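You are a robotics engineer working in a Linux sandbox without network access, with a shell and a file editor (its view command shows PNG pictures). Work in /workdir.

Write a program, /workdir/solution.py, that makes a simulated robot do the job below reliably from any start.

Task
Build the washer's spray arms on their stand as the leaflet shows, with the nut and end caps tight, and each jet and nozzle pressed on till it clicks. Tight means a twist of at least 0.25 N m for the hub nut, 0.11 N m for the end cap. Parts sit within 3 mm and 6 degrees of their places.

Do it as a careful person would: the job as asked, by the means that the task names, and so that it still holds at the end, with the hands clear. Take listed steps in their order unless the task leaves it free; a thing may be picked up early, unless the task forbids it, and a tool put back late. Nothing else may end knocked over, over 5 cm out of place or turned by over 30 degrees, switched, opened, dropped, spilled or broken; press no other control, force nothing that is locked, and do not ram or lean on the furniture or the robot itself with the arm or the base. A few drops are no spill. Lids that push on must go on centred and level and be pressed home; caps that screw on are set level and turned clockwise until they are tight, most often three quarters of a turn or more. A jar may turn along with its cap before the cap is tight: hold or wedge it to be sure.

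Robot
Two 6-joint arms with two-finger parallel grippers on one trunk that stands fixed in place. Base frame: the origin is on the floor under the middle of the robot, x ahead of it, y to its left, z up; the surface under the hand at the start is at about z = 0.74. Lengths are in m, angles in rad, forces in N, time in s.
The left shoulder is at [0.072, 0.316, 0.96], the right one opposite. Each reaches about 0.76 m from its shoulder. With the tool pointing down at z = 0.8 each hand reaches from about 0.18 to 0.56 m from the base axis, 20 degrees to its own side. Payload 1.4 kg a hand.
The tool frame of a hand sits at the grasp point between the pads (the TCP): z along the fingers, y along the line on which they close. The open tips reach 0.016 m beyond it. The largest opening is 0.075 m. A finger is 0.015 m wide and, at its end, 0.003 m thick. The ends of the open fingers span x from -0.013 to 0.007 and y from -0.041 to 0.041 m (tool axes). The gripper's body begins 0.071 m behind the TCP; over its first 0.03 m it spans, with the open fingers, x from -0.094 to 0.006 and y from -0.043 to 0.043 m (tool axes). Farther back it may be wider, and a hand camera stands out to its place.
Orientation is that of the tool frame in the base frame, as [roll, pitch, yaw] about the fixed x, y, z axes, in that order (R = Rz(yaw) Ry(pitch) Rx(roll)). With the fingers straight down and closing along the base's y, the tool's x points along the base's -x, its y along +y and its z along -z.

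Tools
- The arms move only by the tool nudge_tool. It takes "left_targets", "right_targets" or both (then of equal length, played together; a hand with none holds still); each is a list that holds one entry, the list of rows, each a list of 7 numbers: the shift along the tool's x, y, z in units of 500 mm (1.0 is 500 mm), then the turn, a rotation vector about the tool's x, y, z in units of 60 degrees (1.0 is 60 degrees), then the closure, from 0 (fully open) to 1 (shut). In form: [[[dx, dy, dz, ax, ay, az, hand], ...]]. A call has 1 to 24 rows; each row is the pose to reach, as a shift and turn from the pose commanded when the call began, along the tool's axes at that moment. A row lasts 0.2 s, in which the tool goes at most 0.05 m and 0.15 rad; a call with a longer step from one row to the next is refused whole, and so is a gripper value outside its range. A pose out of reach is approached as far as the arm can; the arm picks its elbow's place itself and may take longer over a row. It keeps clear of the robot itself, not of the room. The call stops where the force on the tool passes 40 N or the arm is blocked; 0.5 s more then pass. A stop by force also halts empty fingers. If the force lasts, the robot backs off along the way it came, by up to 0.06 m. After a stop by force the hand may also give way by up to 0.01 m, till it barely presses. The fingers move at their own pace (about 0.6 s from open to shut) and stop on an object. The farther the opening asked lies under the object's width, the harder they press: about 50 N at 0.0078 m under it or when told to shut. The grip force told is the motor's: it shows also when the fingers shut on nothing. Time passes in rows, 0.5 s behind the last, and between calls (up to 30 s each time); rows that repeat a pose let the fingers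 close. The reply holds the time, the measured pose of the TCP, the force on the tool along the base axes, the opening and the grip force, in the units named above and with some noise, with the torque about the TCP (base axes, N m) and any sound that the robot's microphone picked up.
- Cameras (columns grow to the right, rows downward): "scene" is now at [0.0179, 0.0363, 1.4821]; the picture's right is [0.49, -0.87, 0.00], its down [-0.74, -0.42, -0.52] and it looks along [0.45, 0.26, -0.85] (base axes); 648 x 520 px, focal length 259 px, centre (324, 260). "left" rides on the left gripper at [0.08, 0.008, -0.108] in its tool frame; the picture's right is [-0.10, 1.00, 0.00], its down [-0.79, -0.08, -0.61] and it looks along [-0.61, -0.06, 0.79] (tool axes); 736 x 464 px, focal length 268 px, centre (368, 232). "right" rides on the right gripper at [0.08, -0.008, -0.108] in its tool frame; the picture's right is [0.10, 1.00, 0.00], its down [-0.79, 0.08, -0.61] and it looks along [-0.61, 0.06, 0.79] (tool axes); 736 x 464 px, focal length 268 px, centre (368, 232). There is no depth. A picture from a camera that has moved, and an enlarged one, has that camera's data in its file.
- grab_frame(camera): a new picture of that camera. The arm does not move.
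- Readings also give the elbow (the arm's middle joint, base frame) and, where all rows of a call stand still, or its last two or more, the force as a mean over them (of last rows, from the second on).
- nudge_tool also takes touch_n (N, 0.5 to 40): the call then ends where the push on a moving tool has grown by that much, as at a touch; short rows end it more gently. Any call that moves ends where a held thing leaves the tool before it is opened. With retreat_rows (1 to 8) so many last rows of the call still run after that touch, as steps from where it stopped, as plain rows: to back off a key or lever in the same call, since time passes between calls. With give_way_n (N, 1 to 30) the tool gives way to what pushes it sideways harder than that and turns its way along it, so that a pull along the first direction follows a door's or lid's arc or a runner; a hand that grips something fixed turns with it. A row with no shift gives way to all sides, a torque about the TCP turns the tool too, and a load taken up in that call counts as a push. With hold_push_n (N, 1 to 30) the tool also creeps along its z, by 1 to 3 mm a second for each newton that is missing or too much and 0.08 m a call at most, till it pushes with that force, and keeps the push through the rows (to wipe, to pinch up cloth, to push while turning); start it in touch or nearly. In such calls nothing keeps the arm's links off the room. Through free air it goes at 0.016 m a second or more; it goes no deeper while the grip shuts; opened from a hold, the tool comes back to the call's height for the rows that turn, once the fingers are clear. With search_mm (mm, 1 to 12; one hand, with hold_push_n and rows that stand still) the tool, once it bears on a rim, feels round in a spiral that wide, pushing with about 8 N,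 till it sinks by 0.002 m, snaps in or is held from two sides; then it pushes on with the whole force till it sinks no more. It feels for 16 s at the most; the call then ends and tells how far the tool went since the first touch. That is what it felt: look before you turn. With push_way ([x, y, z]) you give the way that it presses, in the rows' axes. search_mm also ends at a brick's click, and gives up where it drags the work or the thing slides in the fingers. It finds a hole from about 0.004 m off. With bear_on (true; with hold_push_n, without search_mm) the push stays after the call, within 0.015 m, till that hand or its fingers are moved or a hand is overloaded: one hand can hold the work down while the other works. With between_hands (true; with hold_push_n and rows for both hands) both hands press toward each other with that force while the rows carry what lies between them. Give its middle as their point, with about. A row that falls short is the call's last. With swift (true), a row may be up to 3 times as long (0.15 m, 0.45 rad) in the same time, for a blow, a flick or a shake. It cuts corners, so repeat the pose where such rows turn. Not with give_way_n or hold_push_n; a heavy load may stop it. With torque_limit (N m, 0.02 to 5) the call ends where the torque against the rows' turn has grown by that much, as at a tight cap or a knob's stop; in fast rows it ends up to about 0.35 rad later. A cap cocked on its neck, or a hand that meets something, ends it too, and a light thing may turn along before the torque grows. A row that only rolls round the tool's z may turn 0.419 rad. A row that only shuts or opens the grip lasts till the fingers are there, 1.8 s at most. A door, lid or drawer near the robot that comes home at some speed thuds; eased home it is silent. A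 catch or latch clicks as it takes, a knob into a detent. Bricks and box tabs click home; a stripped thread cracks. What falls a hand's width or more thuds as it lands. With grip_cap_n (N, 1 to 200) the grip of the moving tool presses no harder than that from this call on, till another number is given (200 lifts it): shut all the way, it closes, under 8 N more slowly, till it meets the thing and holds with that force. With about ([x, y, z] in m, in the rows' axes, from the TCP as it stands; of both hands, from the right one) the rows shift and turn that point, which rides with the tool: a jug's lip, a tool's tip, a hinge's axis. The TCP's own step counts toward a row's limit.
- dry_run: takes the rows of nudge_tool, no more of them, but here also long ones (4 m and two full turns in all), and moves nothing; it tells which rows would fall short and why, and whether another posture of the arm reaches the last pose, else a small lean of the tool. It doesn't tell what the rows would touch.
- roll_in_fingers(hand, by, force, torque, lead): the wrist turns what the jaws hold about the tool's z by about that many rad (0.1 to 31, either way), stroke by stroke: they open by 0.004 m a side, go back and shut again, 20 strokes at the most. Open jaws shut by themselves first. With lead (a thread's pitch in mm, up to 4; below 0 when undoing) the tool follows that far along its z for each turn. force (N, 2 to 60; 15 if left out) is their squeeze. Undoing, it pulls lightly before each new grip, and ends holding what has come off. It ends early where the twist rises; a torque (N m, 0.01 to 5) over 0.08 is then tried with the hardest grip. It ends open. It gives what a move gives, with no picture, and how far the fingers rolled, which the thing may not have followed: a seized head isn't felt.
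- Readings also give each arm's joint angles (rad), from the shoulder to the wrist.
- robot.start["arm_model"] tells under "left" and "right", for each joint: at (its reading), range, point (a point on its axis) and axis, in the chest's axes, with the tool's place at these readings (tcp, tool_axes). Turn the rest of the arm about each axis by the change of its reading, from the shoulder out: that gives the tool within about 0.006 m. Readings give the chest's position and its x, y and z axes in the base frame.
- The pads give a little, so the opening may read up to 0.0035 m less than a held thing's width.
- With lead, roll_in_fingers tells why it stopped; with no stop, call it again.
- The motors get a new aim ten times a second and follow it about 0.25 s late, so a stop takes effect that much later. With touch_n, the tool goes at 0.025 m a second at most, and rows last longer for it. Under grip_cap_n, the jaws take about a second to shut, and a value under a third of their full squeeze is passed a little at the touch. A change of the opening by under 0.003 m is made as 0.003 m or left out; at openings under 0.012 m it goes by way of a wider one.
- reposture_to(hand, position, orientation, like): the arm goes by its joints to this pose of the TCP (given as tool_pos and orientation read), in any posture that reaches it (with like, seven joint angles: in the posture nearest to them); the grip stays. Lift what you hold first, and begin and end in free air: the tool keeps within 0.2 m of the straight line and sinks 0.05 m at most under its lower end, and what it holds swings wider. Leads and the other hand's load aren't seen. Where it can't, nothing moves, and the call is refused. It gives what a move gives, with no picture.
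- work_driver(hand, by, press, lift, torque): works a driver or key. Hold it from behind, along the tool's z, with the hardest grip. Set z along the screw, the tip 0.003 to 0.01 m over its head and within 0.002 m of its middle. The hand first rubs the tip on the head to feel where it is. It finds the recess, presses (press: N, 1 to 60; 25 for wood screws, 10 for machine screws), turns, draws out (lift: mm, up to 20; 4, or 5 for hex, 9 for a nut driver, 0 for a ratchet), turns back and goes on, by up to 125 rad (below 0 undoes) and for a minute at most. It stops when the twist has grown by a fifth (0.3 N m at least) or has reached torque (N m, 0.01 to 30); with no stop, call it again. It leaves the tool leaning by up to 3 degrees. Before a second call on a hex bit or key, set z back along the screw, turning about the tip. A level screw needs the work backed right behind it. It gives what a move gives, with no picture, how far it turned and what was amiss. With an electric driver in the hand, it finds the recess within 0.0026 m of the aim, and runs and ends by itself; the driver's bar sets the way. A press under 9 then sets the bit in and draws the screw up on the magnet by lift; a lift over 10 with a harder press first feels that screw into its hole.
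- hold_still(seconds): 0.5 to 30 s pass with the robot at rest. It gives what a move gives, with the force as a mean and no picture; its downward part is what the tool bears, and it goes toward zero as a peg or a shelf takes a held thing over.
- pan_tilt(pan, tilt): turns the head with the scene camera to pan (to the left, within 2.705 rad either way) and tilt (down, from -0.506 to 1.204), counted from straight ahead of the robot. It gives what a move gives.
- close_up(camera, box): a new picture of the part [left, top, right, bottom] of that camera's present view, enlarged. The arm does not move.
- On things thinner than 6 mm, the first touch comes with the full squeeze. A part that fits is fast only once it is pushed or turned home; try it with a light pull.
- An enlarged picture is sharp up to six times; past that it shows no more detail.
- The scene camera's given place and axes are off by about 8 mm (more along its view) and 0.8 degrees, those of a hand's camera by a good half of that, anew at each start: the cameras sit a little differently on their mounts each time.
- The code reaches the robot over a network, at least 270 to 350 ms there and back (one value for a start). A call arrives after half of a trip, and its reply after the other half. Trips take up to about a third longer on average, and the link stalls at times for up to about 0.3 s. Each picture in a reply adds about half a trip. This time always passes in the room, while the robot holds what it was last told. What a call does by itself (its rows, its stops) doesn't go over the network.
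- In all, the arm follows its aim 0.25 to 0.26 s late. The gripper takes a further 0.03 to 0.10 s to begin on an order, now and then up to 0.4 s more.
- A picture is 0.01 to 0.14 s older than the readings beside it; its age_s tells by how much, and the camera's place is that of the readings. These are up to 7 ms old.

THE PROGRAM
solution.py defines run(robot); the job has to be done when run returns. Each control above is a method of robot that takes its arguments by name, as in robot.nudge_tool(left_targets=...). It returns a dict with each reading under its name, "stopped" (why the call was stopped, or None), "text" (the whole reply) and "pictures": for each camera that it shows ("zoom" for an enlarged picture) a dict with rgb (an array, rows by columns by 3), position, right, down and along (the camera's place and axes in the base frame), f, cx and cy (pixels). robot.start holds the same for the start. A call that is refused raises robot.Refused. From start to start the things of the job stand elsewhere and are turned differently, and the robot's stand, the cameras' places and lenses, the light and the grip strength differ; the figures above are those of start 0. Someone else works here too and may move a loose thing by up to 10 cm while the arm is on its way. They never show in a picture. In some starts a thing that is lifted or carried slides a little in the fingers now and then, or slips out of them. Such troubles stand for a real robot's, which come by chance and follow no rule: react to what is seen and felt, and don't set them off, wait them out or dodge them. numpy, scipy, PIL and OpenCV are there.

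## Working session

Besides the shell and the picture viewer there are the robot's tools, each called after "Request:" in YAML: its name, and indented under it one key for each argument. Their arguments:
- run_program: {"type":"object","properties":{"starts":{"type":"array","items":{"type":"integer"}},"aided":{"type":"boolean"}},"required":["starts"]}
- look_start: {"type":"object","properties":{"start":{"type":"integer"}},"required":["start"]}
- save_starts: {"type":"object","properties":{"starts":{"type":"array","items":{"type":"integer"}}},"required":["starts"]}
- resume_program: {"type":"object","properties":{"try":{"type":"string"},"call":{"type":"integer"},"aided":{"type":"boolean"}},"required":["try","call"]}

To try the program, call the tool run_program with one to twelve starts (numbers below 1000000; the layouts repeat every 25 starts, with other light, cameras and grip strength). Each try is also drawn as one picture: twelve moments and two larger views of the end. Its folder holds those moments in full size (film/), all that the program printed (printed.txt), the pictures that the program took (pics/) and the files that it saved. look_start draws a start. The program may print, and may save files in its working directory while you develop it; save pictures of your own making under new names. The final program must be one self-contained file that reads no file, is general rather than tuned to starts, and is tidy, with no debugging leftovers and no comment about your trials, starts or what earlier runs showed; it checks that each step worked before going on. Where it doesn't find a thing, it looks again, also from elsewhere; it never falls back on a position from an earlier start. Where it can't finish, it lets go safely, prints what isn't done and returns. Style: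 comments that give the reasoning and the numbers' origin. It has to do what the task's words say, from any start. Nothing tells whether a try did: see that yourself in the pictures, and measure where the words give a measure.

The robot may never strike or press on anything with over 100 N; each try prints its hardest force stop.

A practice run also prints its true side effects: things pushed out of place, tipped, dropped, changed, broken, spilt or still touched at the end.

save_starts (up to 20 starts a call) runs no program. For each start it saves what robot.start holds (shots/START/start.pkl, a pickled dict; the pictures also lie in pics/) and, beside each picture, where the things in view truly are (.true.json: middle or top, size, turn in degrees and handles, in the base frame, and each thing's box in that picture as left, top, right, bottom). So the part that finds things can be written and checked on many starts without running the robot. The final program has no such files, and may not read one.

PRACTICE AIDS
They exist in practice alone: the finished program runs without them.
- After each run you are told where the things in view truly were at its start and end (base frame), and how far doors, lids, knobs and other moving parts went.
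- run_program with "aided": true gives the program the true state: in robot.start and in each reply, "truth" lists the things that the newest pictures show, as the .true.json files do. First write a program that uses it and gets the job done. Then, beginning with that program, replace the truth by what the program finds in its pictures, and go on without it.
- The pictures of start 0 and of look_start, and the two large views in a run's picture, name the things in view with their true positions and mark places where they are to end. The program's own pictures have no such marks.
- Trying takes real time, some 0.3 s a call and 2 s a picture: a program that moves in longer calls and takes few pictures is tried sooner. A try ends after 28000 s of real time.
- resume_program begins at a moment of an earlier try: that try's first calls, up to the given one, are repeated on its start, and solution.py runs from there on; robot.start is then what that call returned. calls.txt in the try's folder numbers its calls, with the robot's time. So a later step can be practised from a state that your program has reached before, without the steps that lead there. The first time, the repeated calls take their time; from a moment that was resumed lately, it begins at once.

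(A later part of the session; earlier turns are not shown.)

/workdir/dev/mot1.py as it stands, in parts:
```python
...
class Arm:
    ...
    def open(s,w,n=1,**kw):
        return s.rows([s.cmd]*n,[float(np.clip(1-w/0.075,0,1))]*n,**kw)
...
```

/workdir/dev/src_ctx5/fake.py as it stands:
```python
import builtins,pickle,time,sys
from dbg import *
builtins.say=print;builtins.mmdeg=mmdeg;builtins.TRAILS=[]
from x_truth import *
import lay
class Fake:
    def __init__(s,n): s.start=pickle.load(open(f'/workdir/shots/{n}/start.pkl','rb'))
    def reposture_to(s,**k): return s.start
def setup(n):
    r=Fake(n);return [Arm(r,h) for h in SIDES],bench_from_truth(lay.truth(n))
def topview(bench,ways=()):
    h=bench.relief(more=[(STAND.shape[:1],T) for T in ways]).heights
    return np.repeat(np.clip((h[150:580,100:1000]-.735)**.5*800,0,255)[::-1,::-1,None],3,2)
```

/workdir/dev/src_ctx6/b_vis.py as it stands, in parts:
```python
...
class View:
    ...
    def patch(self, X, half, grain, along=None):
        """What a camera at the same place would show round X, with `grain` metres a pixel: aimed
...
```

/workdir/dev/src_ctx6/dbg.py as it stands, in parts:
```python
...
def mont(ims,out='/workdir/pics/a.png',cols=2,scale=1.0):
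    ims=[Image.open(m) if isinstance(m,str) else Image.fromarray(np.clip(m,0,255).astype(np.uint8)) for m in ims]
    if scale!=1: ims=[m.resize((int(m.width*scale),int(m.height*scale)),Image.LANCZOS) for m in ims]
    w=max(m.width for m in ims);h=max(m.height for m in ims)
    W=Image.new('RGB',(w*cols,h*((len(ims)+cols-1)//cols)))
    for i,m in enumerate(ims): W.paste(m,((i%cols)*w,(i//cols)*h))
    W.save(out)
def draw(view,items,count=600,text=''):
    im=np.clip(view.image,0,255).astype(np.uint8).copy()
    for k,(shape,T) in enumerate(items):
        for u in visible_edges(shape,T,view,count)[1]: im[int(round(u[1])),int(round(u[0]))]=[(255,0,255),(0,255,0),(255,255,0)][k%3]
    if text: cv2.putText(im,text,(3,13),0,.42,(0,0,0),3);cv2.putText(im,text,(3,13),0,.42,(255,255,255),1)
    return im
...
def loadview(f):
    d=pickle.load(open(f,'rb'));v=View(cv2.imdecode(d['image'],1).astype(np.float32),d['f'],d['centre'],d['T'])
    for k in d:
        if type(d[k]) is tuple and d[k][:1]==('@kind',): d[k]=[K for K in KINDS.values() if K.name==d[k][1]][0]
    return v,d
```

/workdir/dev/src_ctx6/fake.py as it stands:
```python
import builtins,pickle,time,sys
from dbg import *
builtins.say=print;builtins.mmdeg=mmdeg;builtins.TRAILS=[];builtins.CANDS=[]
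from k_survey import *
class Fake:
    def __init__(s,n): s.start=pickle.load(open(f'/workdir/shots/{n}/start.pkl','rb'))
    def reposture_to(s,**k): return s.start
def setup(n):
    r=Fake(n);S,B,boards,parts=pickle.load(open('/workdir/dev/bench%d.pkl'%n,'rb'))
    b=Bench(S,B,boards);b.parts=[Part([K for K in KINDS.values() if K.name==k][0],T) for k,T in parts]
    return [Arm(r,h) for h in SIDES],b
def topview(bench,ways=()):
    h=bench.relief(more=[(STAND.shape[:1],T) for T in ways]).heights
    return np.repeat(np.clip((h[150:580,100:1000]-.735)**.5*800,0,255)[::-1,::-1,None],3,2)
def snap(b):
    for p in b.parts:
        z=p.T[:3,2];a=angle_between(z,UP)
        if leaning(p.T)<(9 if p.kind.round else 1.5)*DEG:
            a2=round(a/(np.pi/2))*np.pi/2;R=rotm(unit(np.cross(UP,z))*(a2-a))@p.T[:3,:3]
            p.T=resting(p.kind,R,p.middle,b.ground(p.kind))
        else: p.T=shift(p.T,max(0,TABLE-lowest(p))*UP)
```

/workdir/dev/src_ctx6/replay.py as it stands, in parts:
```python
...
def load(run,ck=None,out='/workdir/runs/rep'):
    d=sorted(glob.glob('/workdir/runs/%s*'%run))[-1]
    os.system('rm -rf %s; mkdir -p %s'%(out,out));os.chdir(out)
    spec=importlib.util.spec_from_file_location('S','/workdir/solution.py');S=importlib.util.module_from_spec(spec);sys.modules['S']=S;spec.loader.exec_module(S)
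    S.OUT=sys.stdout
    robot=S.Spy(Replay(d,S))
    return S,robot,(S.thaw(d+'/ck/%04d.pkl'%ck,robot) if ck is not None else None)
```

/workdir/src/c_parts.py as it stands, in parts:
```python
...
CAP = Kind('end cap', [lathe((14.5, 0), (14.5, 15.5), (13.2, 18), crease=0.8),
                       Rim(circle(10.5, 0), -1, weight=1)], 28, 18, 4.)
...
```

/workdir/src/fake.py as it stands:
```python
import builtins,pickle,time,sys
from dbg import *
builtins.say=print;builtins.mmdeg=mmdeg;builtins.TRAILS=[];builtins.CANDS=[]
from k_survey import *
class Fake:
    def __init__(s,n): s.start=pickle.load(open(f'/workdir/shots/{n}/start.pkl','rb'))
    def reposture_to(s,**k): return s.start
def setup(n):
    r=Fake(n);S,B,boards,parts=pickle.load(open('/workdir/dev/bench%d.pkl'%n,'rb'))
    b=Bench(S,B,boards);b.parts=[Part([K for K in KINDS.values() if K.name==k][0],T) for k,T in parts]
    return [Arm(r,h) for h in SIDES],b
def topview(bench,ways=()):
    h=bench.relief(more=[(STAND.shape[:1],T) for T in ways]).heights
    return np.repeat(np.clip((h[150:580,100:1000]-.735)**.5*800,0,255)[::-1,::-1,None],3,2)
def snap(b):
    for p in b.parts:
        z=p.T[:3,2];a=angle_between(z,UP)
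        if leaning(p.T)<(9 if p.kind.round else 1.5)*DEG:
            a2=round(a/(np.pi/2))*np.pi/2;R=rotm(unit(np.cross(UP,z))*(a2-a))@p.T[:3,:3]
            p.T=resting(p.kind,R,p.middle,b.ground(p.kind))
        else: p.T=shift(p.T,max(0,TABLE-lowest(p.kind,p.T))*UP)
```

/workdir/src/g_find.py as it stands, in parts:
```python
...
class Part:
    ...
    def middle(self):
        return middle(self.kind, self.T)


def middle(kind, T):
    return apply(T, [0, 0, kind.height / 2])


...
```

```bash
cd /workdir/src; cat k_survey.py harness.py y_run.py mk.sh s.sh f.sh m.py dbg.py t31.py
```

```text
from j_mount import *
# ---------------------------------------------------------------- finding things in plan views

STARK = 10      # grey levels a pixel; the boards and the plate stand out far more than shadows do


def blur(image, sigma):
    return cv2.GaussianBlur(image, (0, 0), sigma)


def peaks(score, plan, z, apart, count):
    """The places of the highest local maxima of a score over a plan, and their scores."""
    v, u = np.nonzero((score >= cv2.dilate(score, np.ones((2 * int(apart) + 1,) * 2))) & (score > 0))
    k = np.argsort(-score[v, u])[:count]
    return list(zip(plan.on_level(np.c_[u[k], v[k]], z), score[v, u][k]))


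def mosaic(views, X, half, grain):
    """One plan from pictures that were taken from one place, each laid over those before it."""
    plan = views[0].patch(X, half, grain, -UP)
    for view in views[1:]:
        tile = view.patch(X, half, grain, -UP)
        k = tile.valid > 0
        if k.any():
            # The exposure differs from picture to picture.
            plan.image[k] = tile.image[k] * np.median((plan.image[k][::50] + 1) / (tile.image[k][::50] + 1), 0)
    return plan


def find_stand(view):
    """The stand is the blue patch within reach that has the plate's outline."""
    grain = 4 * MM
    plan = view.patch(np.array([0.3, 0, TABLE]), 0.55, grain, -UP)
    blue = np.log(plan.image + 20) @ np.float32(BLUE) * plan.valid
    search, tries = Search(plan, BLUE, STARK), []
    for X, score in peaks(blur(blue, 0.035 / grain) - blur(blue, 0.09 / grain), plan, TABLE + 0.014, 0.08 / grain, 3):
        for yaw in np.arange(0, 180, 4) * DEG:
            rating, T = search.best(STAND.shape[:1], pose(rz(yaw), [*X[:2], TABLE]), 0.05)
            tries.append((rating * score ** 2, rating, T))
    _, rating, T = max(tries, key=lambda t: t[0], default=(0, 0, None))
    say('   rating', rating)  #DBG
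    if rating < 0.25:
        raise Trouble('the stand is not in sight')
    return T


def find_boards(view, stand):
    """The frame of the two boards, which lie 0.61 m apart with the stand between them."""
    search = Search(view.patch(stand[:3, 3], 0.65, 4 * MM, -UP), DARK, STARK)
    both = [block(0, y, 175, 110, 8) for y in (305, -305)]
    rating, T = max((search.best(both, pose(rz(heading_of(stand[:3, 3]) + yaw), stand[:3, 3]), 0.16, 200)
                     for yaw in np.arange(-70, 71, 2) * DEG), key=lambda t: t[0])
    say('   rating', rating)  #DBG
    if rating < 0.25:
        raise Trouble('the boards are not in sight')
    return T


def fit_flat(plan, shape, T, tint, spread):
    """The pose of a thing that lies flat near T and its weight matrix, or None. A camera that is not yet
    levelled sees it off in height and lean as well, by `spread` times 15 mm and 1 degree."""
    search, away = Search(plan.patch(T[:3, 3], 0.27, 3 * MM, -UP), tint, STARK), unit(T[:3, 3] - plan.eye)
    T = max((search.best(shape[:1], moved(T, np.r_[away * d * spread, UP * yaw]), 0.045, 200)
             for yaw in np.arange(-8, 9, 2) * DEG for d in np.arange(-5, 6) * 0.012), key=lambda t: t[0])[1]
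    prior = stiffness(np.eye(3), [0.02, 0.02, 0.015 * spread], [spread * DEG, spread * DEG, 0.1])
    rough = refine([plan], shape[:1], T, T, prior, np.array([10, 8, 6, 4, 3]) * MM, tint)[0]
    T, share, H = refine([plan], shape, rough, T, prior, np.array([3, 2, 2]) * MM, None if shape[1:] else tint, 500)
    say('   flat', round(share, 2), mmdeg(diff(T, level(T)))[2:5], mmdeg(np.sqrt(np.diag(np.linalg.inv(H)))))  #DBG
    return (T, H) if share > 0.65 else None


def levelling(camera, fits):
    """The camera's error, as the least motion of it that lays these things flat on the table."""
    x = np.zeros(6)
    for _ in range(4):
        H, pull = stiffness(camera[:3, :3], [0.006, 0.006, 0.015], DEG), np.zeros(6)
        for T, weight in fits:
            J = np.eye(6)[2:5] + np.outer([1, 0, 0], np.r_[0, 0, 0, np.cross((T - camera)[:3, 3], UP)])
            W = np.linalg.inv(np.linalg.inv(weight)[2:5, 2:5] + np.diag([1.5 * MM, 0.3 * DEG, 0.3 * DEG]) ** 2)
            miss = diff(level(T), T)[2:5]
            W /= 1 + (miss - J @ x) @ W @ (miss - J @ x) / 4 * x.any()
            H, pull = H + J.T @ W @ J, pull + J.T @ W @ miss
        x = np.linalg.solve(H, pull)
    return moved(camera, x) @ inv(camera)


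def covered(view, things, margin):
    """The pixels that these things take up, widened by so many pixels."""
    mask = np.zeros_like(view.valid)
    for shape, T in things:
        for piece in shape:
            X = apply(inv(view.T) @ T, piece.points)
            uv = X[:, :2] / np.maximum(X[:, 2:], 0.05) * view.f + view.centre
            cv2.fillConvexPoly(mask, cv2.convexHull(np.rint(uv).astype(np.int32)), 1)
    return cv2.dilate(mask, np.ones((2 * int(margin) + 1,) * 2)) > 0


def standing_out(plan, grain, slabs):
    """How the colours differ from the ground's, which is the median of the 70 mm around once
    the slabs on the table have been evened out."""
    colours = np.log(plan.image + 20)
    for slab in slabs:
        inside = covered(plan, [slab], 0) & (plan.valid > 0)
        outside = covered(plan, [slab], 0.03 / grain) & (plan.valid > 0) & ~inside
        if inside.any() and outside.any():
            colours[inside] += np.median(colours[outside], 0) - np.median(colours[inside], 0)
    return colours - cv2.medianBlur(np.uint8(colours * 36 + 0.5), 2 * int(0.035 / grain) + 1) / np.float32(36)


def find_arm(plan, bench, kind):
    """The best place for a spray arm in the plan: its rating and pose."""
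    tries = []
    for X in apply(bench.frame, [[-0.05, y, 0.012] for y in (-0.3, 0, 0.3)]):
        search = Search(plan.patch(X, 0.42, 2.5 * MM, -UP), None, 2.5)
        tries += [search.best(kind.shape, pose(rz(yaw), X), 0.24, 200) for yaw in np.arange(0, 180, 2.5) * DEG]
    places = []
    for _, T in sorted(tries, key=lambda t: -t[0]):
        if len(places) < 3 and all(norm((T - P)[:3, 3]) > 0.03 for P in places):
            places.append(T)
    return max((locate(plan, kind, middle(kind, T), bench.ground(kind), 0.02, attitudes(kind, T[:3, :3])) for T in places),
               key=lambda fit: fit[0])


def find_parts(plan, bench, lenience=0.):
    """Adds to the bench as many of the missing parts as the plan shows. The most distinct kinds
    go first, and what is found is left out of the later searches."""
    wanted, grain = bench.missing(), 2 * MM
    standing = bench.assembly(bench.stand) + [(STAND.shape[1:], bench.stand.T)]
    plan = plan.behind(bench.fixtures + standing + [(part.kind.shape, part.T) for part in bench.loose()])
    coarse = plan.patch(plan.on_level(plan.size // 2, TABLE + 0.015), plan.size[0] / 2 * MM, grain, -UP)
    colours = standing_out(coarse, grain, [(BOARD, T) for T in bench.boards] + [(STAND.shape[:1], bench.stand.T)])
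    pixels = np.moveaxis(np.indices(coarse.size), 0, -1).swapaxes(0, 1)
    colours[(coarse.valid == 0) | ~bench.on_table(coarse.on_level(pixels, TABLE), 0.02)] = 0
    for kind, hue in ((WASH_ARM, None), (RINSE_ARM, None), (JET, BLUE), (NOZZLE, RED), (SPACER, GREEN),
                      (WASHER, None), (RING, None), (CAP, DARK), (NUT, None)):
        count, fits = wanted.count(kind), []
        if count and not kind.round:
            fits = [find_arm(plan, bench, kind)]
        elif count:
            colours[covered(coarse, plan.hiders, 2)] = 0
            score = blur(norm(colours) if hue is None else colours @ np.float32(hue), 0.55 * kind.radius / grain)
            ground = bench.ground(kind)
            for X, strength in peaks(score, coarse, TABLE + 0.015, kind.radius / grain, count + (6 if hue is None else 2)):
                rating, T = locate(plan, kind, X, ground, 0.5 * kind.radius + 0.006, attitudes(kind, None))
                fits.append((rating - 0.15 + min(strength, 0.5 if hue is None else 0.35) / 2, T))
                say('      cand', kind.name, round(rating, 2), round(strength, 2), X)  #DBG
        letdowns = lambda T: sum(k is kind and norm(X - middle(kind, T)) < 0.015 for k, X in bench.letdowns)
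        for rating, T in sorted(((r - 0.12 * letdowns(T), T) for r, T in fits), key=lambda fit: -fit[0]):
            part = Part(kind, squared(kind, T, bench.ground(kind)))
            apart = all(norm(part.middle - other.middle) > 0.8 * min(kind.radius, other.kind.radius) for other in bench.loose())
            if count and apart and rating > kind.convincing + kind.lookalike - lenience:
                count -= 1
                bench.parts.append(part)
                plan.hiders.append((kind.shape, T))
                say('   found', kind.name, round(rating, 2), part.middle, round(angle_between(T[:3, 2], UP) / DEG))  #DBG


# ---------------------------------------------------------------- looking over the table

def silhouette(arm):
    """Hulls round the arm's links, wide enough for an arm that is not yet calibrated."""
    T, joints, _ = forward(arm.side, arm.q + arm.errors[arm.OFFSET])
    ball = np.vstack([circle(np.sqrt(1 - z * z), z, n=8) for z in (-0.9, 0, 0.9)]) / MM
    chain = [(joints[1], 0.1), (joints[2], 0.075), (joints[3], 0.075), (T[:3, 3], 0.075)]
    return [Solid(np.vstack([a + r * ball, b + s * ball])) for (a, r), (b, s) in zip(chain, chain[1:])], arm.base


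class Head:
    """The scene camera, with what is known of the error in its mount."""

    def __init__(self, robot, arms):
        self.robot, self.arms, self.error, self.whole = robot, arms, np.eye(4), None

    def view(self, X=None):
        """The whole picture, or enlarged round the points X; the arms are left out."""
        box = None
        if X is not None:
            uv = View.of(self.whole, camera_pose(self.whole) @ self.error).project(X)
            size = np.ptp(uv, axis=0) * [np.shape(self.whole['rgb'])[0] / np.shape(self.whole['rgb'])[1], 1]
            box = zoom_box(self.whole, (uv.min(0) + uv.max(0)) / 2, size.max())
        picture = snapshot(self.robot, 'scene', box)
        if X is None:
            self.whole = picture
        view = View.of(picture, camera_pose(picture) @ self.error)
        view.valid[covered(view, [silhouette(arm) for arm in self.arms], 0)] = 0
        return view

    def tiles(self, frame):
        """The table in six close-ups, which are twice as sharp as the whole picture."""
        return [self.view(apply(frame, oblong(180, 240, 0) + [x, y, 0])) for x in (-0.205, 0.095) for y in (-0.42, 0, 0.42)]


def first_look(head):
    """Finds the stand and the boards, levels the camera by them, and finds the parts."""
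    for pan in (None, 0., 0.8, -0.8):
        if pan is not None:
            head.robot.pan_tilt(pan=pan, tilt=1.)
        whole = head.view()
        try:
            stand = find_stand(whole)
            frame = find_boards(whole, stand)
            break
        except Trouble as trouble:
            print(trouble)
    else:
        raise Trouble('found the stand and the boards nowhere')
    views = [whole] + head.tiles(frame)
    plan = mosaic(views, frame[:3, 3], 0.7, MM)
    fits = [fit_flat(plan, STAND.shape, stand, BLUE, 1) or (stand, None)]
    fits += [fit_flat(plan, BOARD, T, DARK, 1) or (T, None) for T in (frame @ pose(p=[0, y, 0]) for y in BOARD_Y)]
    correction = levelling(whole.T, [fit for fit in fits if fit[1] is not None])
    head.error = head.error @ inv(whole.T) @ correction @ whole.T
    for view in views:
        view.T = correction @ view.T
    stand, *boards = (level(correction @ T) for T, _ in fits)
    bench = Bench(stand, level(correction @ frame), boards)
    plan = mosaic(views, bench.frame[:3, 3] + 0.015 * UP, 0.7, MM)
    find_parts(plan, bench)
    show_bench(plan, bench)  #DBG
    return bench


def see_stand_from_afar(head, bench, views):
    """Finds the stand anew, wherever it may have been pushed. Gives how far that is."""
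    before = bench.stand.T
    plan = mosaic(views, before[:3, 3], 0.4, MM)
    for look in (lambda: before, lambda: find_stand(views[0])):
        bench.stand.T = look()
        # The plate looks the same both ways round, but what is on it may not.
        bench.stand.T = bench.stand.T @ pose(rz(np.pi * (bench.stand.T[:3, 0] @ before[:3, 0] < 0)))
        fit = fit_flat(plan.behind(bench.assembly(bench.stand)), STAND.shape, bench.stand.T, BLUE, 0.15)
        bench.stand.T = level(fit[0]) if fit else before
        if fit:
            return norm((bench.stand.T - before)[:3, 3])
    return 0.


def survey(head, bench, lenience):
    """Finds all that lies loose anew."""
    for arm in head.arms:
        park(arm, bench)
    views = [head.view()] + head.tiles(bench.frame)
    see_stand_from_afar(head, bench, views)
    bench.parts = [part for part in bench.parts if part.seat or part.perched]
    plan = mosaic(views, bench.frame[:3, 3] + 0.015 * UP, 0.7, MM)
    find_parts(plan, bench, lenience)
    show_bench(plan, bench)  #DBG


def search(arms, bench):
    """Goes over the table with the hand cameras, for parts that the head cannot see."""
    grid = [(0, 0.305), (0, -0.305), (-0.2, 0), (-0.25, 0.28), (-0.05, 0.54), (0.2, 0.42),
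            (-0.25, -0.28), (-0.05, -0.54), (0.2, -0.42), (0.05, 0), (-0.28, 0.54), (-0.28, -0.54)]
    for X in apply(bench.frame, np.c_[grid, np.full(len(grid), 0.015)]):
        if not bench.missing():
            return
        arm = min(arms, key=lambda arm: norm(X - shoulder(arm.side)))
        for place in viewpoints(arm, X, bench.relief(), 0.3)[:1]:
            go(arm, place, bench)
            view = arm.look()
            view.valid[covered(view, view.hiders, 4)] = 0
            plan = view.behind([]).patch(X, 0.25, MM, -UP)
            for i, T in enumerate(bench.boards):
                fit = norm(T[:3, 3] - X) < 0.1 and fit_flat(plan, BOARD, T, DARK, 0.2)
                bench.boards[i] = level(fit[0]) if fit else T
            find_parts(plan, bench)
            show_bench(plan, bench)  #DBG
import pickle,time,os,traceback
from PIL import Image
np.set_printoptions(precision=4,suppress=True,linewidth=200,legacy='1.25')
OUT=open('out.txt','w');LOG=[];TRAILS=[];VIEWS=[];STATE={'n':0,'pics':0,'t':0}
def say(*a): print(*a,file=OUT,flush=True)
def mmdeg(x): return (np.asarray(x)*([1e3]*3+[57.3]*3)[:len(x)]).round(1)
def show(view,items,name,X=None,half=None,count=500):
    if X is not None: view=view.patch(X,half,half/200)
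    im=np.clip(view.image,0,255).astype(np.uint8).copy()
    for k,(shape,T) in enumerate(items):
        for u in visible_edges(shape,T,view,count)[1]: im[int(round(u[1])),int(round(u[0]))]=[(255,0,255),(0,255,0),(255,255,0)][k%3]
    t='%d %s'%(STATE['n'],name);cv2.putText(im,t,(3,13),0,.42,(0,0,0),3);cv2.putText(im,t,(3,13),0,.42,(255,255,255),1)
    os.makedirs('dbg',exist_ok=True);STATE['pics']+=1
    Image.fromarray(im).save('dbg/%04d_%03d_%s.jpg'%(STATE['n'],STATE['pics'],name.replace(' ','_')),quality=92)
class Spy:
    def __init__(s,robot): s.robot=robot;s.start=robot.start;s.Refused=robot.Refused;s.truth=robot.start.get('truth')
    def __getattr__(s,name):
        def f(**kw):
            STATE['n']+=1
            try: r=getattr(s.robot,name)(**kw)
            except s.Refused as e: say('   [%d %s REFUSED]'%(STATE['n'],name),e);raise
            STATE['t']=r.get('time_s',STATE['t'])
            if r.get('truth'): s.truth=r['truth']
            x=[l for l in r['text'].split('\n') if l and not l.startswith(('left_','right_','chest','head','time_s','left joints','right joints'))]
            if x and name not in('grab_frame','close_up'): say('   [%d %s %.0fs]'%(STATE['n'],name,STATE['t']),{k:v for k,v in kw.items() if 'targets' not in k and k not in('like','position','orientation')},x)
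            LOG.append((STATE['n'],name,kw,{k:v for k,v in r.items() if k!='pictures'}))
            return r
        return f
    def __reduce__(s): return (dict,())
def checkpoint(job,name):
    say('=== checkpoint',name,'call',STATE['n'],'t',round(STATE['t']))
    if name=='setback':
        STATE['setbacks']=STATE.get('setbacks',0)+1
        if job.robot.truth: say('   truth',[(t['name'],t['centre'],t['tilt']) for t in job.robot.truth][:6])
        if STATE['setbacks']>12: raise RuntimeError('dev limit')
    os.makedirs('ck',exist_ok=True);import gzip;f=gzip.open('ck/%04d.pkl'%STATE['n'],'wb',1);pickle.dump((STATE['n'],freeze(job,{})),f);f.close()
def dump(): pickle.dump(LOG,open('log.pkl','wb'));pickle.dump(TRAILS,open('trails.pkl','wb'))
def freeze(o,memo):
    n=type(o).__name__
    if isinstance(o,Spy): return('@robot',)
    if n=='Kind': return('@kind',o.name)
    if n in CLASSES:
        if id(o) in memo: return('@ref',memo[id(o)])
        memo[id(o)]=k=len(memo);return('@obj',n,k,{a:freeze(v,memo) for a,v in o.__dict__.items()})
    if type(o) in(list,tuple): return type(o)(freeze(v,memo) for v in o)
    if type(o) is dict: return{a:freeze(v,memo) for a,v in o.items()}
    return o
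def unfreeze(o,robot,memo):
    if type(o) is tuple and o and isinstance(o[0],str) and o[0][:1]=='@':
        if o[0]=='@robot': return robot
        if o[0]=='@kind': return [k for k in globals().values() if type(k).__name__=='Kind' and k.name==o[1]][0]
        if o[0]=='@ref': return memo[o[1]]
        x=memo[o[2]]=object.__new__(globals()[o[1]]);x.__dict__.update({a:unfreeze(v,robot,memo) for a,v in o[3].items()});return x
    if type(o) in(list,tuple): return type(o)(unfreeze(v,robot,memo) for v in o)
    if type(o) is dict: return{a:unfreeze(v,robot,memo) for a,v in o.items()}
    return o
CLASSES=('Solid','Rim','Job','Arm','Part','Seat','Bench','Head')
def thaw(path,robot):
    import gzip
    n,x=pickle.load(gzip.open(path));STATE['n']=n;return unfreeze(x,robot,{})
def keep(view,name,**what):
    os.makedirs('views',exist_ok=True);STATE['pics']+=1
    pickle.dump(dict(image=cv2.imencode('.png',np.clip(view.image+.5,0,255).astype(np.uint8))[1],f=view.f,centre=view.centre,T=view.T,**freeze(what,{})),open('views/%04d_%s.pkl'%(STATE['n'],name.replace(' ','_')),'wb'))

def show_bench(plan,bench):
    show(plan,[(p.kind.shape,p.T) for p in bench.loose()]+[(BOARD,T) for T in bench.boards]+bench.assembly(),'bench',count=300)
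from l_job import *
RESUME=None;AGAIN=False
def run(robot):
    robot=Spy(robot);job=None
    try:
        if RESUME:
            job=thaw(RESUME,robot)
            for a in job.arms: a.take(robot.start) if 'left_tool_pos' in robot.start else 0
            if AGAIN: job.recover()
        else: job=Job(robot);job.prepare()
        job.work()
        print('done')
    except Trouble as e: print('Not done:',e,job.done)
    except Exception: say(traceback.format_exc());print(traceback.format_exc()[-600:])
    try: job.withdraw()
    except Exception: say(traceback.format_exc());print(traceback.format_exc()[-300:])
    say('end',STATE);dump()
#!/bin/bash
cd /workdir/src; ./build.sh [a-p]_*.py harness.py "$@"
#!/bin/bash
cd /workdir/runs; for d in $1_start*; do echo "== $d"; grep -n "SETBACK\|REFUSED\|NOT ON\|stopped\|out of reach\| rake \|thud\|Error" $d/out.txt | grep -v "torque" | sed 's/  */ /g; s/[(]\(.[a-z_]*.\), [0-9]*[)]/\1/g' | tr -d "'" | cut -c1-${W:-200}; done
#!/bin/bash
# f.sh run start lines [extra exclusions]
sed -n $3p /workdir/runs/$1_start$2/out.txt | sed 's/  */ /g' | grep -v "locate\|cand \|flat \|True \[\|found \|torque_limit\|board ${4:+\|$4}" | cut -c1-${W:-170}
import sys,glob,os
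from dbg import mont
# m.py run pattern[,pattern] cols scale
d=sys.argv[1];d='rep' if d=='rep' else d;d=sorted(glob.glob('/workdir/runs/%s*'%d))[-1] if d!='last' else sorted(glob.glob('/workdir/runs/[0-9]*'))[-1]
fs=sorted(set(sum([glob.glob(d+'/dbg/*'+p+'*') for p in sys.argv[2].split(',')],[])))
if len(sys.argv)>5: fs=eval('fs[%s]'%sys.argv[5])
print([os.path.basename(f) for f in fs]);mont(fs,cols=int(sys.argv[3]),scale=float(sys.argv[4]))
from c_parts import *
import pickle,sys,time,glob
from PIL import Image
np.set_printoptions(precision=4,suppress=True,linewidth=180,legacy='1.25')
def mont(ims,out='/workdir/pics/a.png',cols=2,scale=1.0):
    ims=[Image.open(m) if isinstance(m,str) else Image.fromarray(np.clip(m,0,255).astype(np.uint8)) for m in ims]
    if scale!=1: ims=[m.resize((int(m.width*scale),int(m.height*scale)),Image.LANCZOS) for m in ims]
    w=max(m.width for m in ims);h=max(m.height for m in ims)
    W=Image.new('RGB',(w*cols,h*((len(ims)+cols-1)//cols)))
    for i,m in enumerate(ims): W.paste(m,((i%cols)*w,(i//cols)*h))
    W.save(out)
def draw(view,items,count=600,text=''):
    im=np.clip(view.image,0,255).astype(np.uint8).copy()
    for k,(shape,T) in enumerate(items):
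        for u in visible_edges(shape,T,view,count)[1]: im[int(round(u[1])),int(round(u[0]))]=[(255,0,255),(0,255,0),(255,255,0)][k%3]
    if text: cv2.putText(im,text,(3,13),0,.42,(0,0,0),3);cv2.putText(im,text,(3,13),0,.42,(255,255,255),1)
    return im
def mmdeg(x): return (np.asarray(x)*([1e3]*3+[57.3]*3)[:len(x)]).round(1)
KINDS={'bearing ring':RING,'wash arm':WASH_ARM,'arm spacer':SPACER,'rinse arm':RINSE_ARM,'thrust washer':WASHER,'hub nut':NUT,'end cap':CAP,'wash jet':JET,'rinse nozzle':NOZZLE,'arm stand':STAND}
def loadview(f):
    d=pickle.load(open(f,'rb'));v=View(cv2.imdecode(d['image'],1).astype(np.float32),d['f'],d['centre'],d['T'])
    for k in d:
        if type(d[k]) is tuple and d[k][:1]==('@kind',): d[k]=[K for K in KINDS.values() if K.name==d[k][1]][0]
    return v,d
from fake import *
import os
V=[]
for d in sorted(glob.glob('/workdir/runs/029_start*')):
    for f in sorted(glob.glob(d+'/views/*_mounted.pkl')+glob.glob(d+'/views/*_hover.pkl')+glob.glob(d+'/views/*_inspect.pkl')):
        v,x=loadview(f)
        if x['kind'] is CAP and x['pose'][2,2]>.99:
            z=(x['carrier']@x['seat'])[2,3] if 'carrier' in x else None
            if z is None or 0<x['pose'][2,3]-z<0.011: V.append((v,x['pose'],z))
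print(len(V))
for r,hs,rt,h in((14.1,15.7,12.8,18.6),(14.4,15.7,13,18.6),(14.4,15.5,13,18),(14.5,16,13,18),(14.4,16.5,13,18),(14.4,16,12.8,18),(14.4,16,13.2,18),(14.6,16,13.2,18),(14.4,16,13,19)):
    shape=[lathe((r,0),(r,hs),(rt,h),crease=0.8)];out=[]
    for v,T,z in V:
        P,share,H=refine([v],shape,T,T,stiffness(np.eye(3),0.01,0.05),np.array([1.5,1,.7,.5,.35])*MM,None,400)
        dz=P[2,3]-(z if z else .748 if T[2,3]>.746 else .74)
        if z and dz>0.004: dz-=.006
        out.append((share,dz/MM,z is not None,angle_between(P[:3,2],UP)/DEG))
    o=np.array(out);k=o[:,2]>0
    print(r,hs,rt,h,'share',o[:,0].mean().round(3),'dz mounted',np.median(o[k,1]).round(1),'loose',np.median(o[~k,1]).round(1),'tilt',np.median(o[:,3]).round(1))
```

```bash
cd /workdir/src; for r in 029 030; do for d in /workdir/runs/${r}_start*; do echo $d; grep -h "grip end cap\|NOT ON" $d/out.txt | cut -c1-150; done; done
```

```text
/workdir/runs/029_start1
   grip end cap 0.88 0.85 change [ 0.1  0.5  1.6 -0.4  0.3 -0. ] middle [ 1.2  0.4 13.5] sd [0.1 0.1 0.1 0.2 0.1 1.1] width 0.0265
   grip end cap 0.78 0.89 change [-0.4 -0.3 -0.1  0.1  0.  -0. ] middle [ 0.8  0.1 13.4] sd [0.1 0.1 0.1 0.2 0.2 1.1] width 0.0265
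   grip end cap 0.86 0.87 change [-0.1  0.2  1.9  0.2  0.3 -0. ] middle [ 0.4  0.2 13.4] sd [0.1 0.1 0.1 0.2 0.1 1.1] width 0.0265
   grip end cap 0.8 0.9 change [-0.3 -0.  -0.1 -0.   0.   0.1] middle [ 0.1  0.2 13.3] sd [0.1 0.1 0.1 0.2 0.2 1.1] width 0.0265
/workdir/runs/029_start13
   grip end cap 0.72 0.87 change [-1.   0.  -0.6 -0.5  0.4  0.3] middle [ 0.9 -0.   9. ] sd [0.1 0.1 0.1 0.1 0.2 1.2] width 0.0269
   grip end cap 0.88 0.85 change [-0.4 -0.2  0.7  0.2 -0.1  0.1] middle [ 0.5 -0.2  9.6] sd [0.1 0.1 0.1 0.1 0.2 1.2] width 0.0269
   grip end cap 0.88 0.91 change [ 1.1 -2.3  2.9  0.4  0.7  0.2] middle [ 0.6 -2.3 15.3] sd [0.1 0.1 0.1 0.2 0.2 1.2] width 0.0265
   grip end cap 0.83 0.92 change [-0.3  0.4 -0.1 -0.2 -0.   0.2] middle [ 0.4 -1.9 15.2] sd [0.1 0.1 0.1 0.2 0.2 1.1] width 0.0265
/workdir/runs/029_start3
   grip end cap 0.84 0.84 change [-0.6 -0.4  3.1 -0.   0.4  0. ] middle [-2.1 -0.4 14.3] sd [0.1 0.1 0.1 0.2 0.2 1.1] width 0.0266
   grip end cap 0.78 0.83 change [ 0.2  0.1  0.4  0.1  0.1 -0.1] middle [-1.9 -0.2 14.7] sd [0.1 0.1 0.2 0.2 0.2 1.1] width 0.0266
   grip end cap 0.86 0.86 change [ 0.1 -0.2  1.6 -0.3  0.5  0.3] middle [-0.3 -0.2 13. ] sd [0.1 0.1 0.1 0.2 0.2 1.1] width 0.027
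   grip end cap 0.81 0.86 change [0.  0.  0.5 0.2 0.  0. ] middle [-0.2 -0.2 13.5] sd [0.1 0.1 0.1 0.2 0.2 1.2] width 0.027
   NOT ON 0
   NOT ON 0
/workdir/runs/029_start6
/workdir/runs/030_start0
   NOT ON 0
   grip end cap 0.9 0.89 change [-0.2 -0.8 -0.7 -0.2  0.3 -0.1] middle [ 0.5 -0.9 12.8] sd [0.1 0.1 0.1 0.2 0.2 1.1] width 0.0266
   grip end cap 0.86 0.88 change [ 0.4  0.2  0.3  0.1  0.  -0.2] middle [ 0.9 -0.7 13.1] sd [0.1 0.1 0.1 0.1 0.2 1.1] width 0.0266
   grip end cap 0.67 0.67 change [-1.2 -1.3  2.6  0.7 -1.2 -0.2] middle [-0.9 -1.2 14.4] sd [0.1 0.1 0.2 0.3 0.2 1.2] width 0.0274
   grip end cap 0.68 0.68 change [-0.   0.2 -0.1  0.6 -0.3 -0.1] middle [-0.9 -1.  14.3] sd [0.1 0.1 0.2 0.2 0.3 1.2] width 0.0274
   NOT ON 0
/workdir/runs/030_start13
   NOT ON 0
   grip end cap 0.77 0.68 change [ 2.4 -0.7 -2.5  0.1  0.  -0.1] middle [ 5.2 -0.7 10.4] sd [0.2 0.2 0.1 0.2 0.2 1.5] width 0.0269
   grip end cap 0.81 0.77 change [-0.3 -0.  -0.5 -0.2 -0.1 -0.1] middle [ 4.8 -0.7  9.9] sd [0.1 0.2 0.1 0.2 0.2 1.5] width 0.0269
   NOT ON 0
   grip end cap 0.83 0.76 change [-0.1  0.1 -0.1 -0.1  0.1  0.1] middle [ 4.7 -0.6  9.8] sd [0.2 0.2 0.1 0.2 0.2 1.5] width 0.0269
   NOT ON 1
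   grip end cap 0.84 0.79 change [-0.1  0.1  0.3 -0.4  0.2  0. ] middle [ 4.6 -0.6 10.1] sd [0.2 0.2 0.1 0.2 0.2 1.5] width 0.0269
   NOT ON 2
   grip end cap 0.82 0.68 change [-0.9 -0.7  2.   1.1 -4.1  0.2] middle [-0.4 -0.5 13.8] sd [0.1 0.1 0.2 0.2 0.3 1.1] width 0.0269
   grip end cap 0.64 0.67 change [ 0.3  0.  -1.3  0.3 -3.4  0.1] middle [ 0.5 -0.4 12.6] sd [0.1 0.1 0.2 0.2 0.3 1.1] width 0.0269
   NOT ON 0
   grip end cap 0.7 0.62 change [ 0.4  0.1 -1.  -1.  -1.7 -0.5] middle [ 1.1 -0.5 11.6] sd [0.1 0.1 0.2 0.2 0.3 1.1] width 0.0269
   NOT ON 1
   grip end cap 0.71 0.61 change [ 0.   0.  -0.4 -0.2 -0.5 -0.3] middle [ 1.2 -0.5 11.3] sd [0.1 0.1 0.2 0.2 0.3 1.2] width 0.0269
   NOT ON 2
   grip end cap 0.73 0.64 change [-2.   0.7  3.6 -1.3  1.3  0.2] middle [-2.6  0.5 14.2] sd [0.1 0.1 0.1 0.3 0.3 1.2] width 0.0273
   grip end cap 0.67 0.64 change [ 0.2  0.1 -0.2 -1.2  1.2  0.2] middle [-2.6  0.4 13.9] sd [0.1 0.1 0.2 0.2 0.3 1.2] width 0.0273
   grip end cap 0.87 0.88 change [ 0.3  0.5 -0.4  0.1  0.7  0.3] middle [-0.7  0.5 10.4] sd [0.2 0.1 0.2 0.2 0.1 1.2] width 0.0269
   grip end cap 0.72 0.65 change [-0.4 -0.2  2.1 -0.3 -1.4 -0.1] middle [ 0.3 -0.2 14.2] sd [0.1 0.2 0.2 0.2 0.3 1.3] width 0.0273
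   grip end cap 0.7 0.62 change [ 0.7  0.2  0.1  0.   3.1 -0.1] middle [ 0.5  0.  14.4] sd [0.1 0.1 0.2 0.3 0.3 1.3] width 0.0273
/workdir/runs/030_start6
/workdir/runs/030_start8
   grip end cap 0.85 0.79 change [ 2.3  0.4 -2.  -0.3 -0.1  0.1] middle [ 4.7  0.3 11.4] sd [0.2 0.2 0.1 0.1 0.2 1.5] width 0.0267
   grip end cap 0.81 0.78 change [-0.2  0.2 -0.1 -0.1 -0.   0. ] middle [ 4.4  0.6 11.3] sd [0.1 0.3 0.1 0.1 0.2 1.5] width 0.0267
   NOT ON 0
   grip end cap 0.82 0.77 change [ 0.3 -0.  -0.4  0.2  0.3 -0.1] middle [ 4.7  0.5 10.9] sd [0.1 0.3 0.1 0.1 0.2 1.5] width 0.0267
   NOT ON 1
   grip end cap 0.81 0.8 change [-0.2 -0.1 -0.1  0.   0.3 -0.1] middle [ 4.5  0.5 10.9] sd [0.1 0.3 0.1 0.1 0.2 1.5] width 0.0267
   NOT ON 2
   grip end cap 0.6 0.69 change [-1.2  0.   3.4  0.1 -0.5 -0.5] middle [-2.6  0.  13.7] sd [0.1 0.2 0.2 0.2 0.3 1.2] width 0.0265
   grip end cap 0.72 0.84 change [ 0.2 -0.1 -0.2  0.   0.1 -0.4] middle [-2.4 -0.1 13.5] sd [0.1 0.1 0.1 0.2 0.2 1.1] width 0.0265
   grip end cap 0.87 0.88 change [-0.7 -0.4 -2.1 -0.2  0.4  0.2] middle [-0.3 -0.4 11.8] sd [0.2 0.1 0.2 0.2 0.1 1.1] width 0.027
   grip end cap 0.8 0.9 change [-0.   0.1  0.  -0.   0.   0.1] middle [-0.3 -0.3 11.8] sd [0.1 0.2 0.2 0.2 0.2 1.2] width 0.027
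   NOT ON 0
   NOT ON 1
```

```bash
cd /workdir/src; cat > t32.py <<'E'
from fake import *
ims=[]
for d in ['029_start1','029_start3','030_start13','030_start8']:
    for f in sorted(glob.glob('/workdir/runs/%s/views/*_grip.pkl'%d)):
        v,x=loadview(f)
        if x['kind'] is CAP:
            p=v.patch(middle(CAP,x['pose']),0.024,0.00012)
            ims.append(draw(p,[],text=d+' '+f[-13:-9]))
print(len(ims))
mont(ims[::2][:12],cols=4)
E
python t32.py
```

```text
29
```

View /workdir/pics/a.png

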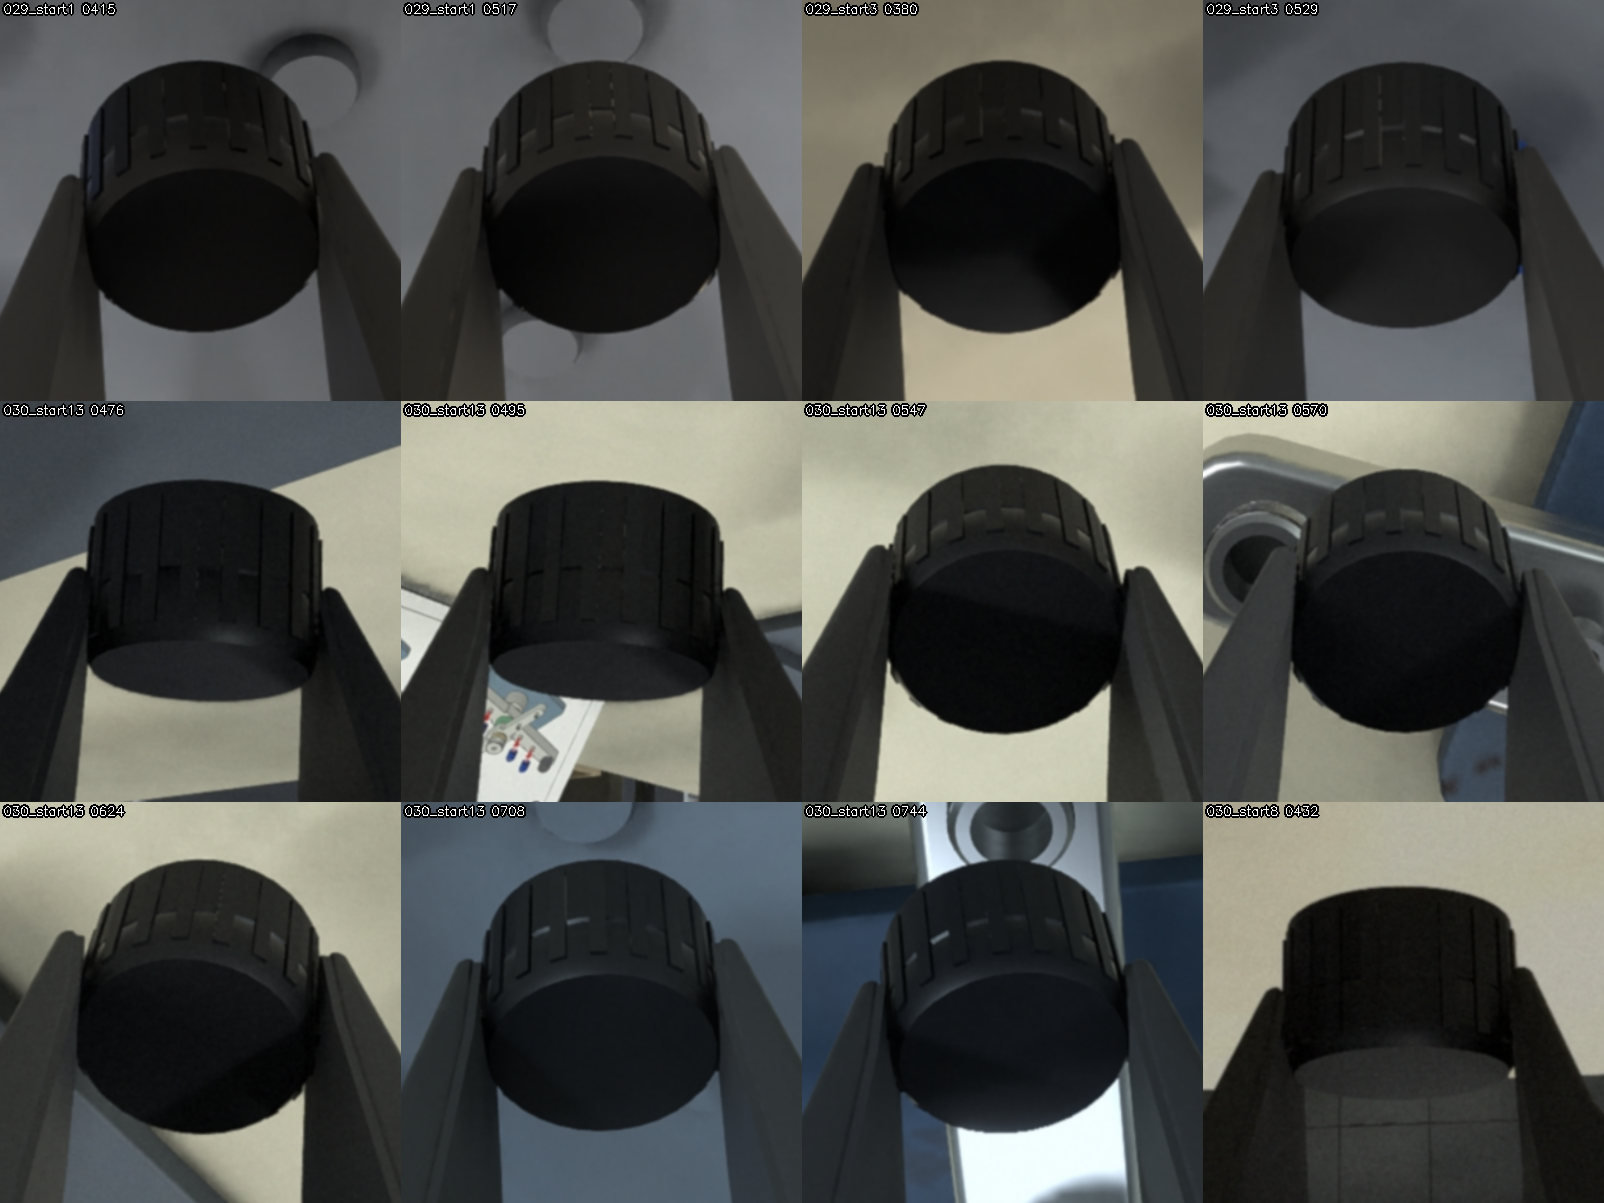

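```bash
cd /workdir; python - <<'E'
import json,glob
f=sorted(glob.glob('shots/*/pics/*scene*.true.json')+glob.glob('shots/*/*scene*.true.json'))[0]
t=json.load(open(f))
t=t if isinstance(t,list) else list(t.values())[0]
for x in t: print({k:v for k,v in x.items() if k in('name','size','centre','tilt','top','middle')})
E
cat src/fake.py
```

```text
import builtins,pickle,time,sys
from dbg import *
builtins.say=print;builtins.mmdeg=mmdeg;builtins.TRAILS=[];builtins.CANDS=[]
from k_survey import *
class Fake:
    def __init__(s,n): s.start=pickle.load(open(f'/workdir/shots/{n}/start.pkl','rb'))
    def reposture_to(s,**k): return s.start
def setup(n):
    r=Fake(n);S,B,boards,parts=pickle.load(open('/workdir/dev/bench%d.pkl'%n,'rb'))
    b=Bench(S,B,boards);b.parts=[Part([K for K in KINDS.values() if K.name==k][0],T) for k,T in parts]
    return [Arm(r,h) for h in SIDES],b
def topview(bench,ways=()):
    h=bench.relief(more=[(STAND.shape[:1],T) for T in ways]).heights
    return np.repeat(np.clip((h[150:580,100:1000]-.735)**.5*800,0,255)[::-1,::-1,None],3,2)
def snap(b):
    for p in b.parts:
        z=p.T[:3,2];a=angle_between(z,UP)
        if leaning(p.T)<(9 if p.kind.round else 1.5)*DEG:
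            a2=round(a/(np.pi/2))*np.pi/2;R=rotm(unit(np.cross(UP,z))*(a2-a))@p.T[:3,:3]
            p.T=resting(p.kind,R,p.middle,b.ground(p.kind))
        else: p.T=shift(p.T,max(0,TABLE-lowest(p.kind,p.T))*UP)Traceback (most recent call last):
  File "<stdin>", line 5, in <module>
TypeError: 'float' object is not iterable
```

```bash
cd /workdir; f=$(ls shots/*/pics/*scene*.true.json shots/*/*scene*.true.json 2>/dev/null | head -1); python - "$f" <<'E'
import json,sys
t=json.load(open(sys.argv[1]))
print(t.keys() if isinstance(t,dict) else '')
for k,v in t.items():
    if isinstance(v,list) and v and isinstance(v[0],dict):
        for x in v: print({k:v for k,v in x.items() if k not in('box',)})
E
```

```text
dict_keys(['time_s', 'things'])
{'name': 'arm stand', 'centre': [0.564, 0.246, 0.802], 'size': [0.2, 0.14, 0.123], 'yaw': -66.0, 'tilt': 0, 'foot_top_z': [0.74, 0.863]}
{'name': 'bearing ring', 'centre': [0.684, 0.632, 0.751], 'size': [0.052, 0.052, 0.009], 'yaw': 154.0, 'tilt': 14, 'foot_top_z': [0.738, 0.764]}
{'name': 'wash arm', 'centre': [0.545, 0.44, 0.772], 'size': [0.34, 0.048, 0.03], 'yaw': 0.0, 'tilt': 0, 'foot_top_z': [0.757, 0.787]}
{'name': 'arm spacer', 'centre': [0.619, -0.202, 0.757], 'size': [0.046, 0.046, 0.019], 'yaw': -57.0, 'tilt': 0, 'foot_top_z': [0.748, 0.767]}
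{'name': 'rinse arm', 'centre': [0.56, 0.019, 0.761], 'size': [0.27, 0.044, 0.022], 'yaw': -160.0, 'tilt': 4, 'foot_top_z': [0.74, 0.782]}
{'name': 'thrust washer', 'centre': [0.505, -0.15, 0.76], 'size': [0.036, 0.036, 0.004], 'yaw': -90.0, 'tilt': 0, 'foot_top_z': [0.758, 0.762]}
{'name': 'hub nut', 'centre': [0.349, -0.016, 0.75], 'size': [0.038, 0.038, 0.02], 'yaw': -38.0, 'tilt': 0, 'foot_top_z': [0.74, 0.76]}
{'name': 'end cap', 'centre': [0.238, 0.489, 0.75], 'size': [0.028, 0.028, 0.019], 'yaw': 28.0, 'tilt': 0, 'foot_top_z': [0.74, 0.759]}
{'name': 'end cap', 'centre': [0.475, 0.57, 0.757], 'size': [0.028, 0.028, 0.019], 'yaw': -90.0, 'tilt': 0, 'foot_top_z': [0.748, 0.767]}
{'name': 'wash jet', 'centre': [0.23, 0.557, 0.749], 'size': [0.019, 0.019, 0.018], 'yaw': -111.0, 'tilt': 0, 'foot_top_z': [0.74, 0.758]}
{'name': 'wash jet', 'centre': [0.47, 0.505, 0.757], 'size': [0.019, 0.019, 0.018], 'yaw': -90.0, 'tilt': 0, 'foot_top_z': [0.748, 0.766]}
{'name': 'wash jet', 'centre': [0.522, 0.392, 0.749], 'size': [0.019, 0.019, 0.018], 'yaw': -176.0, 'tilt': 0, 'foot_top_z': [0.74, 0.758]}
{'name': 'wash jet', 'centre': [0.516, 0.585, 0.757], 'size': [0.019, 0.019, 0.018], 'yaw': 127.0, 'tilt': 0, 'foot_top_z': [0.748, 0.766]}
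{'name': 'rinse nozzle', 'centre': [0.251, -0.136, 0.749], 'size': [0.015, 0.015, 0.018], 'yaw': 10.0, 'tilt': 0, 'foot_top_z': [0.74, 0.758]}
{'name': 'rinse nozzle', 'centre': [0.487, -0.088, 0.757], 'size': [0.015, 0.015, 0.018], 'yaw': 125.0, 'tilt': 0, 'foot_top_z': [0.748, 0.766]}
{'name': 'rinse nozzle', 'centre': [0.52, -0.105, 0.757], 'size': [0.015, 0.015, 0.018], 'yaw': -124.0, 'tilt': 0, 'foot_top_z': [0.748, 0.766]}
```

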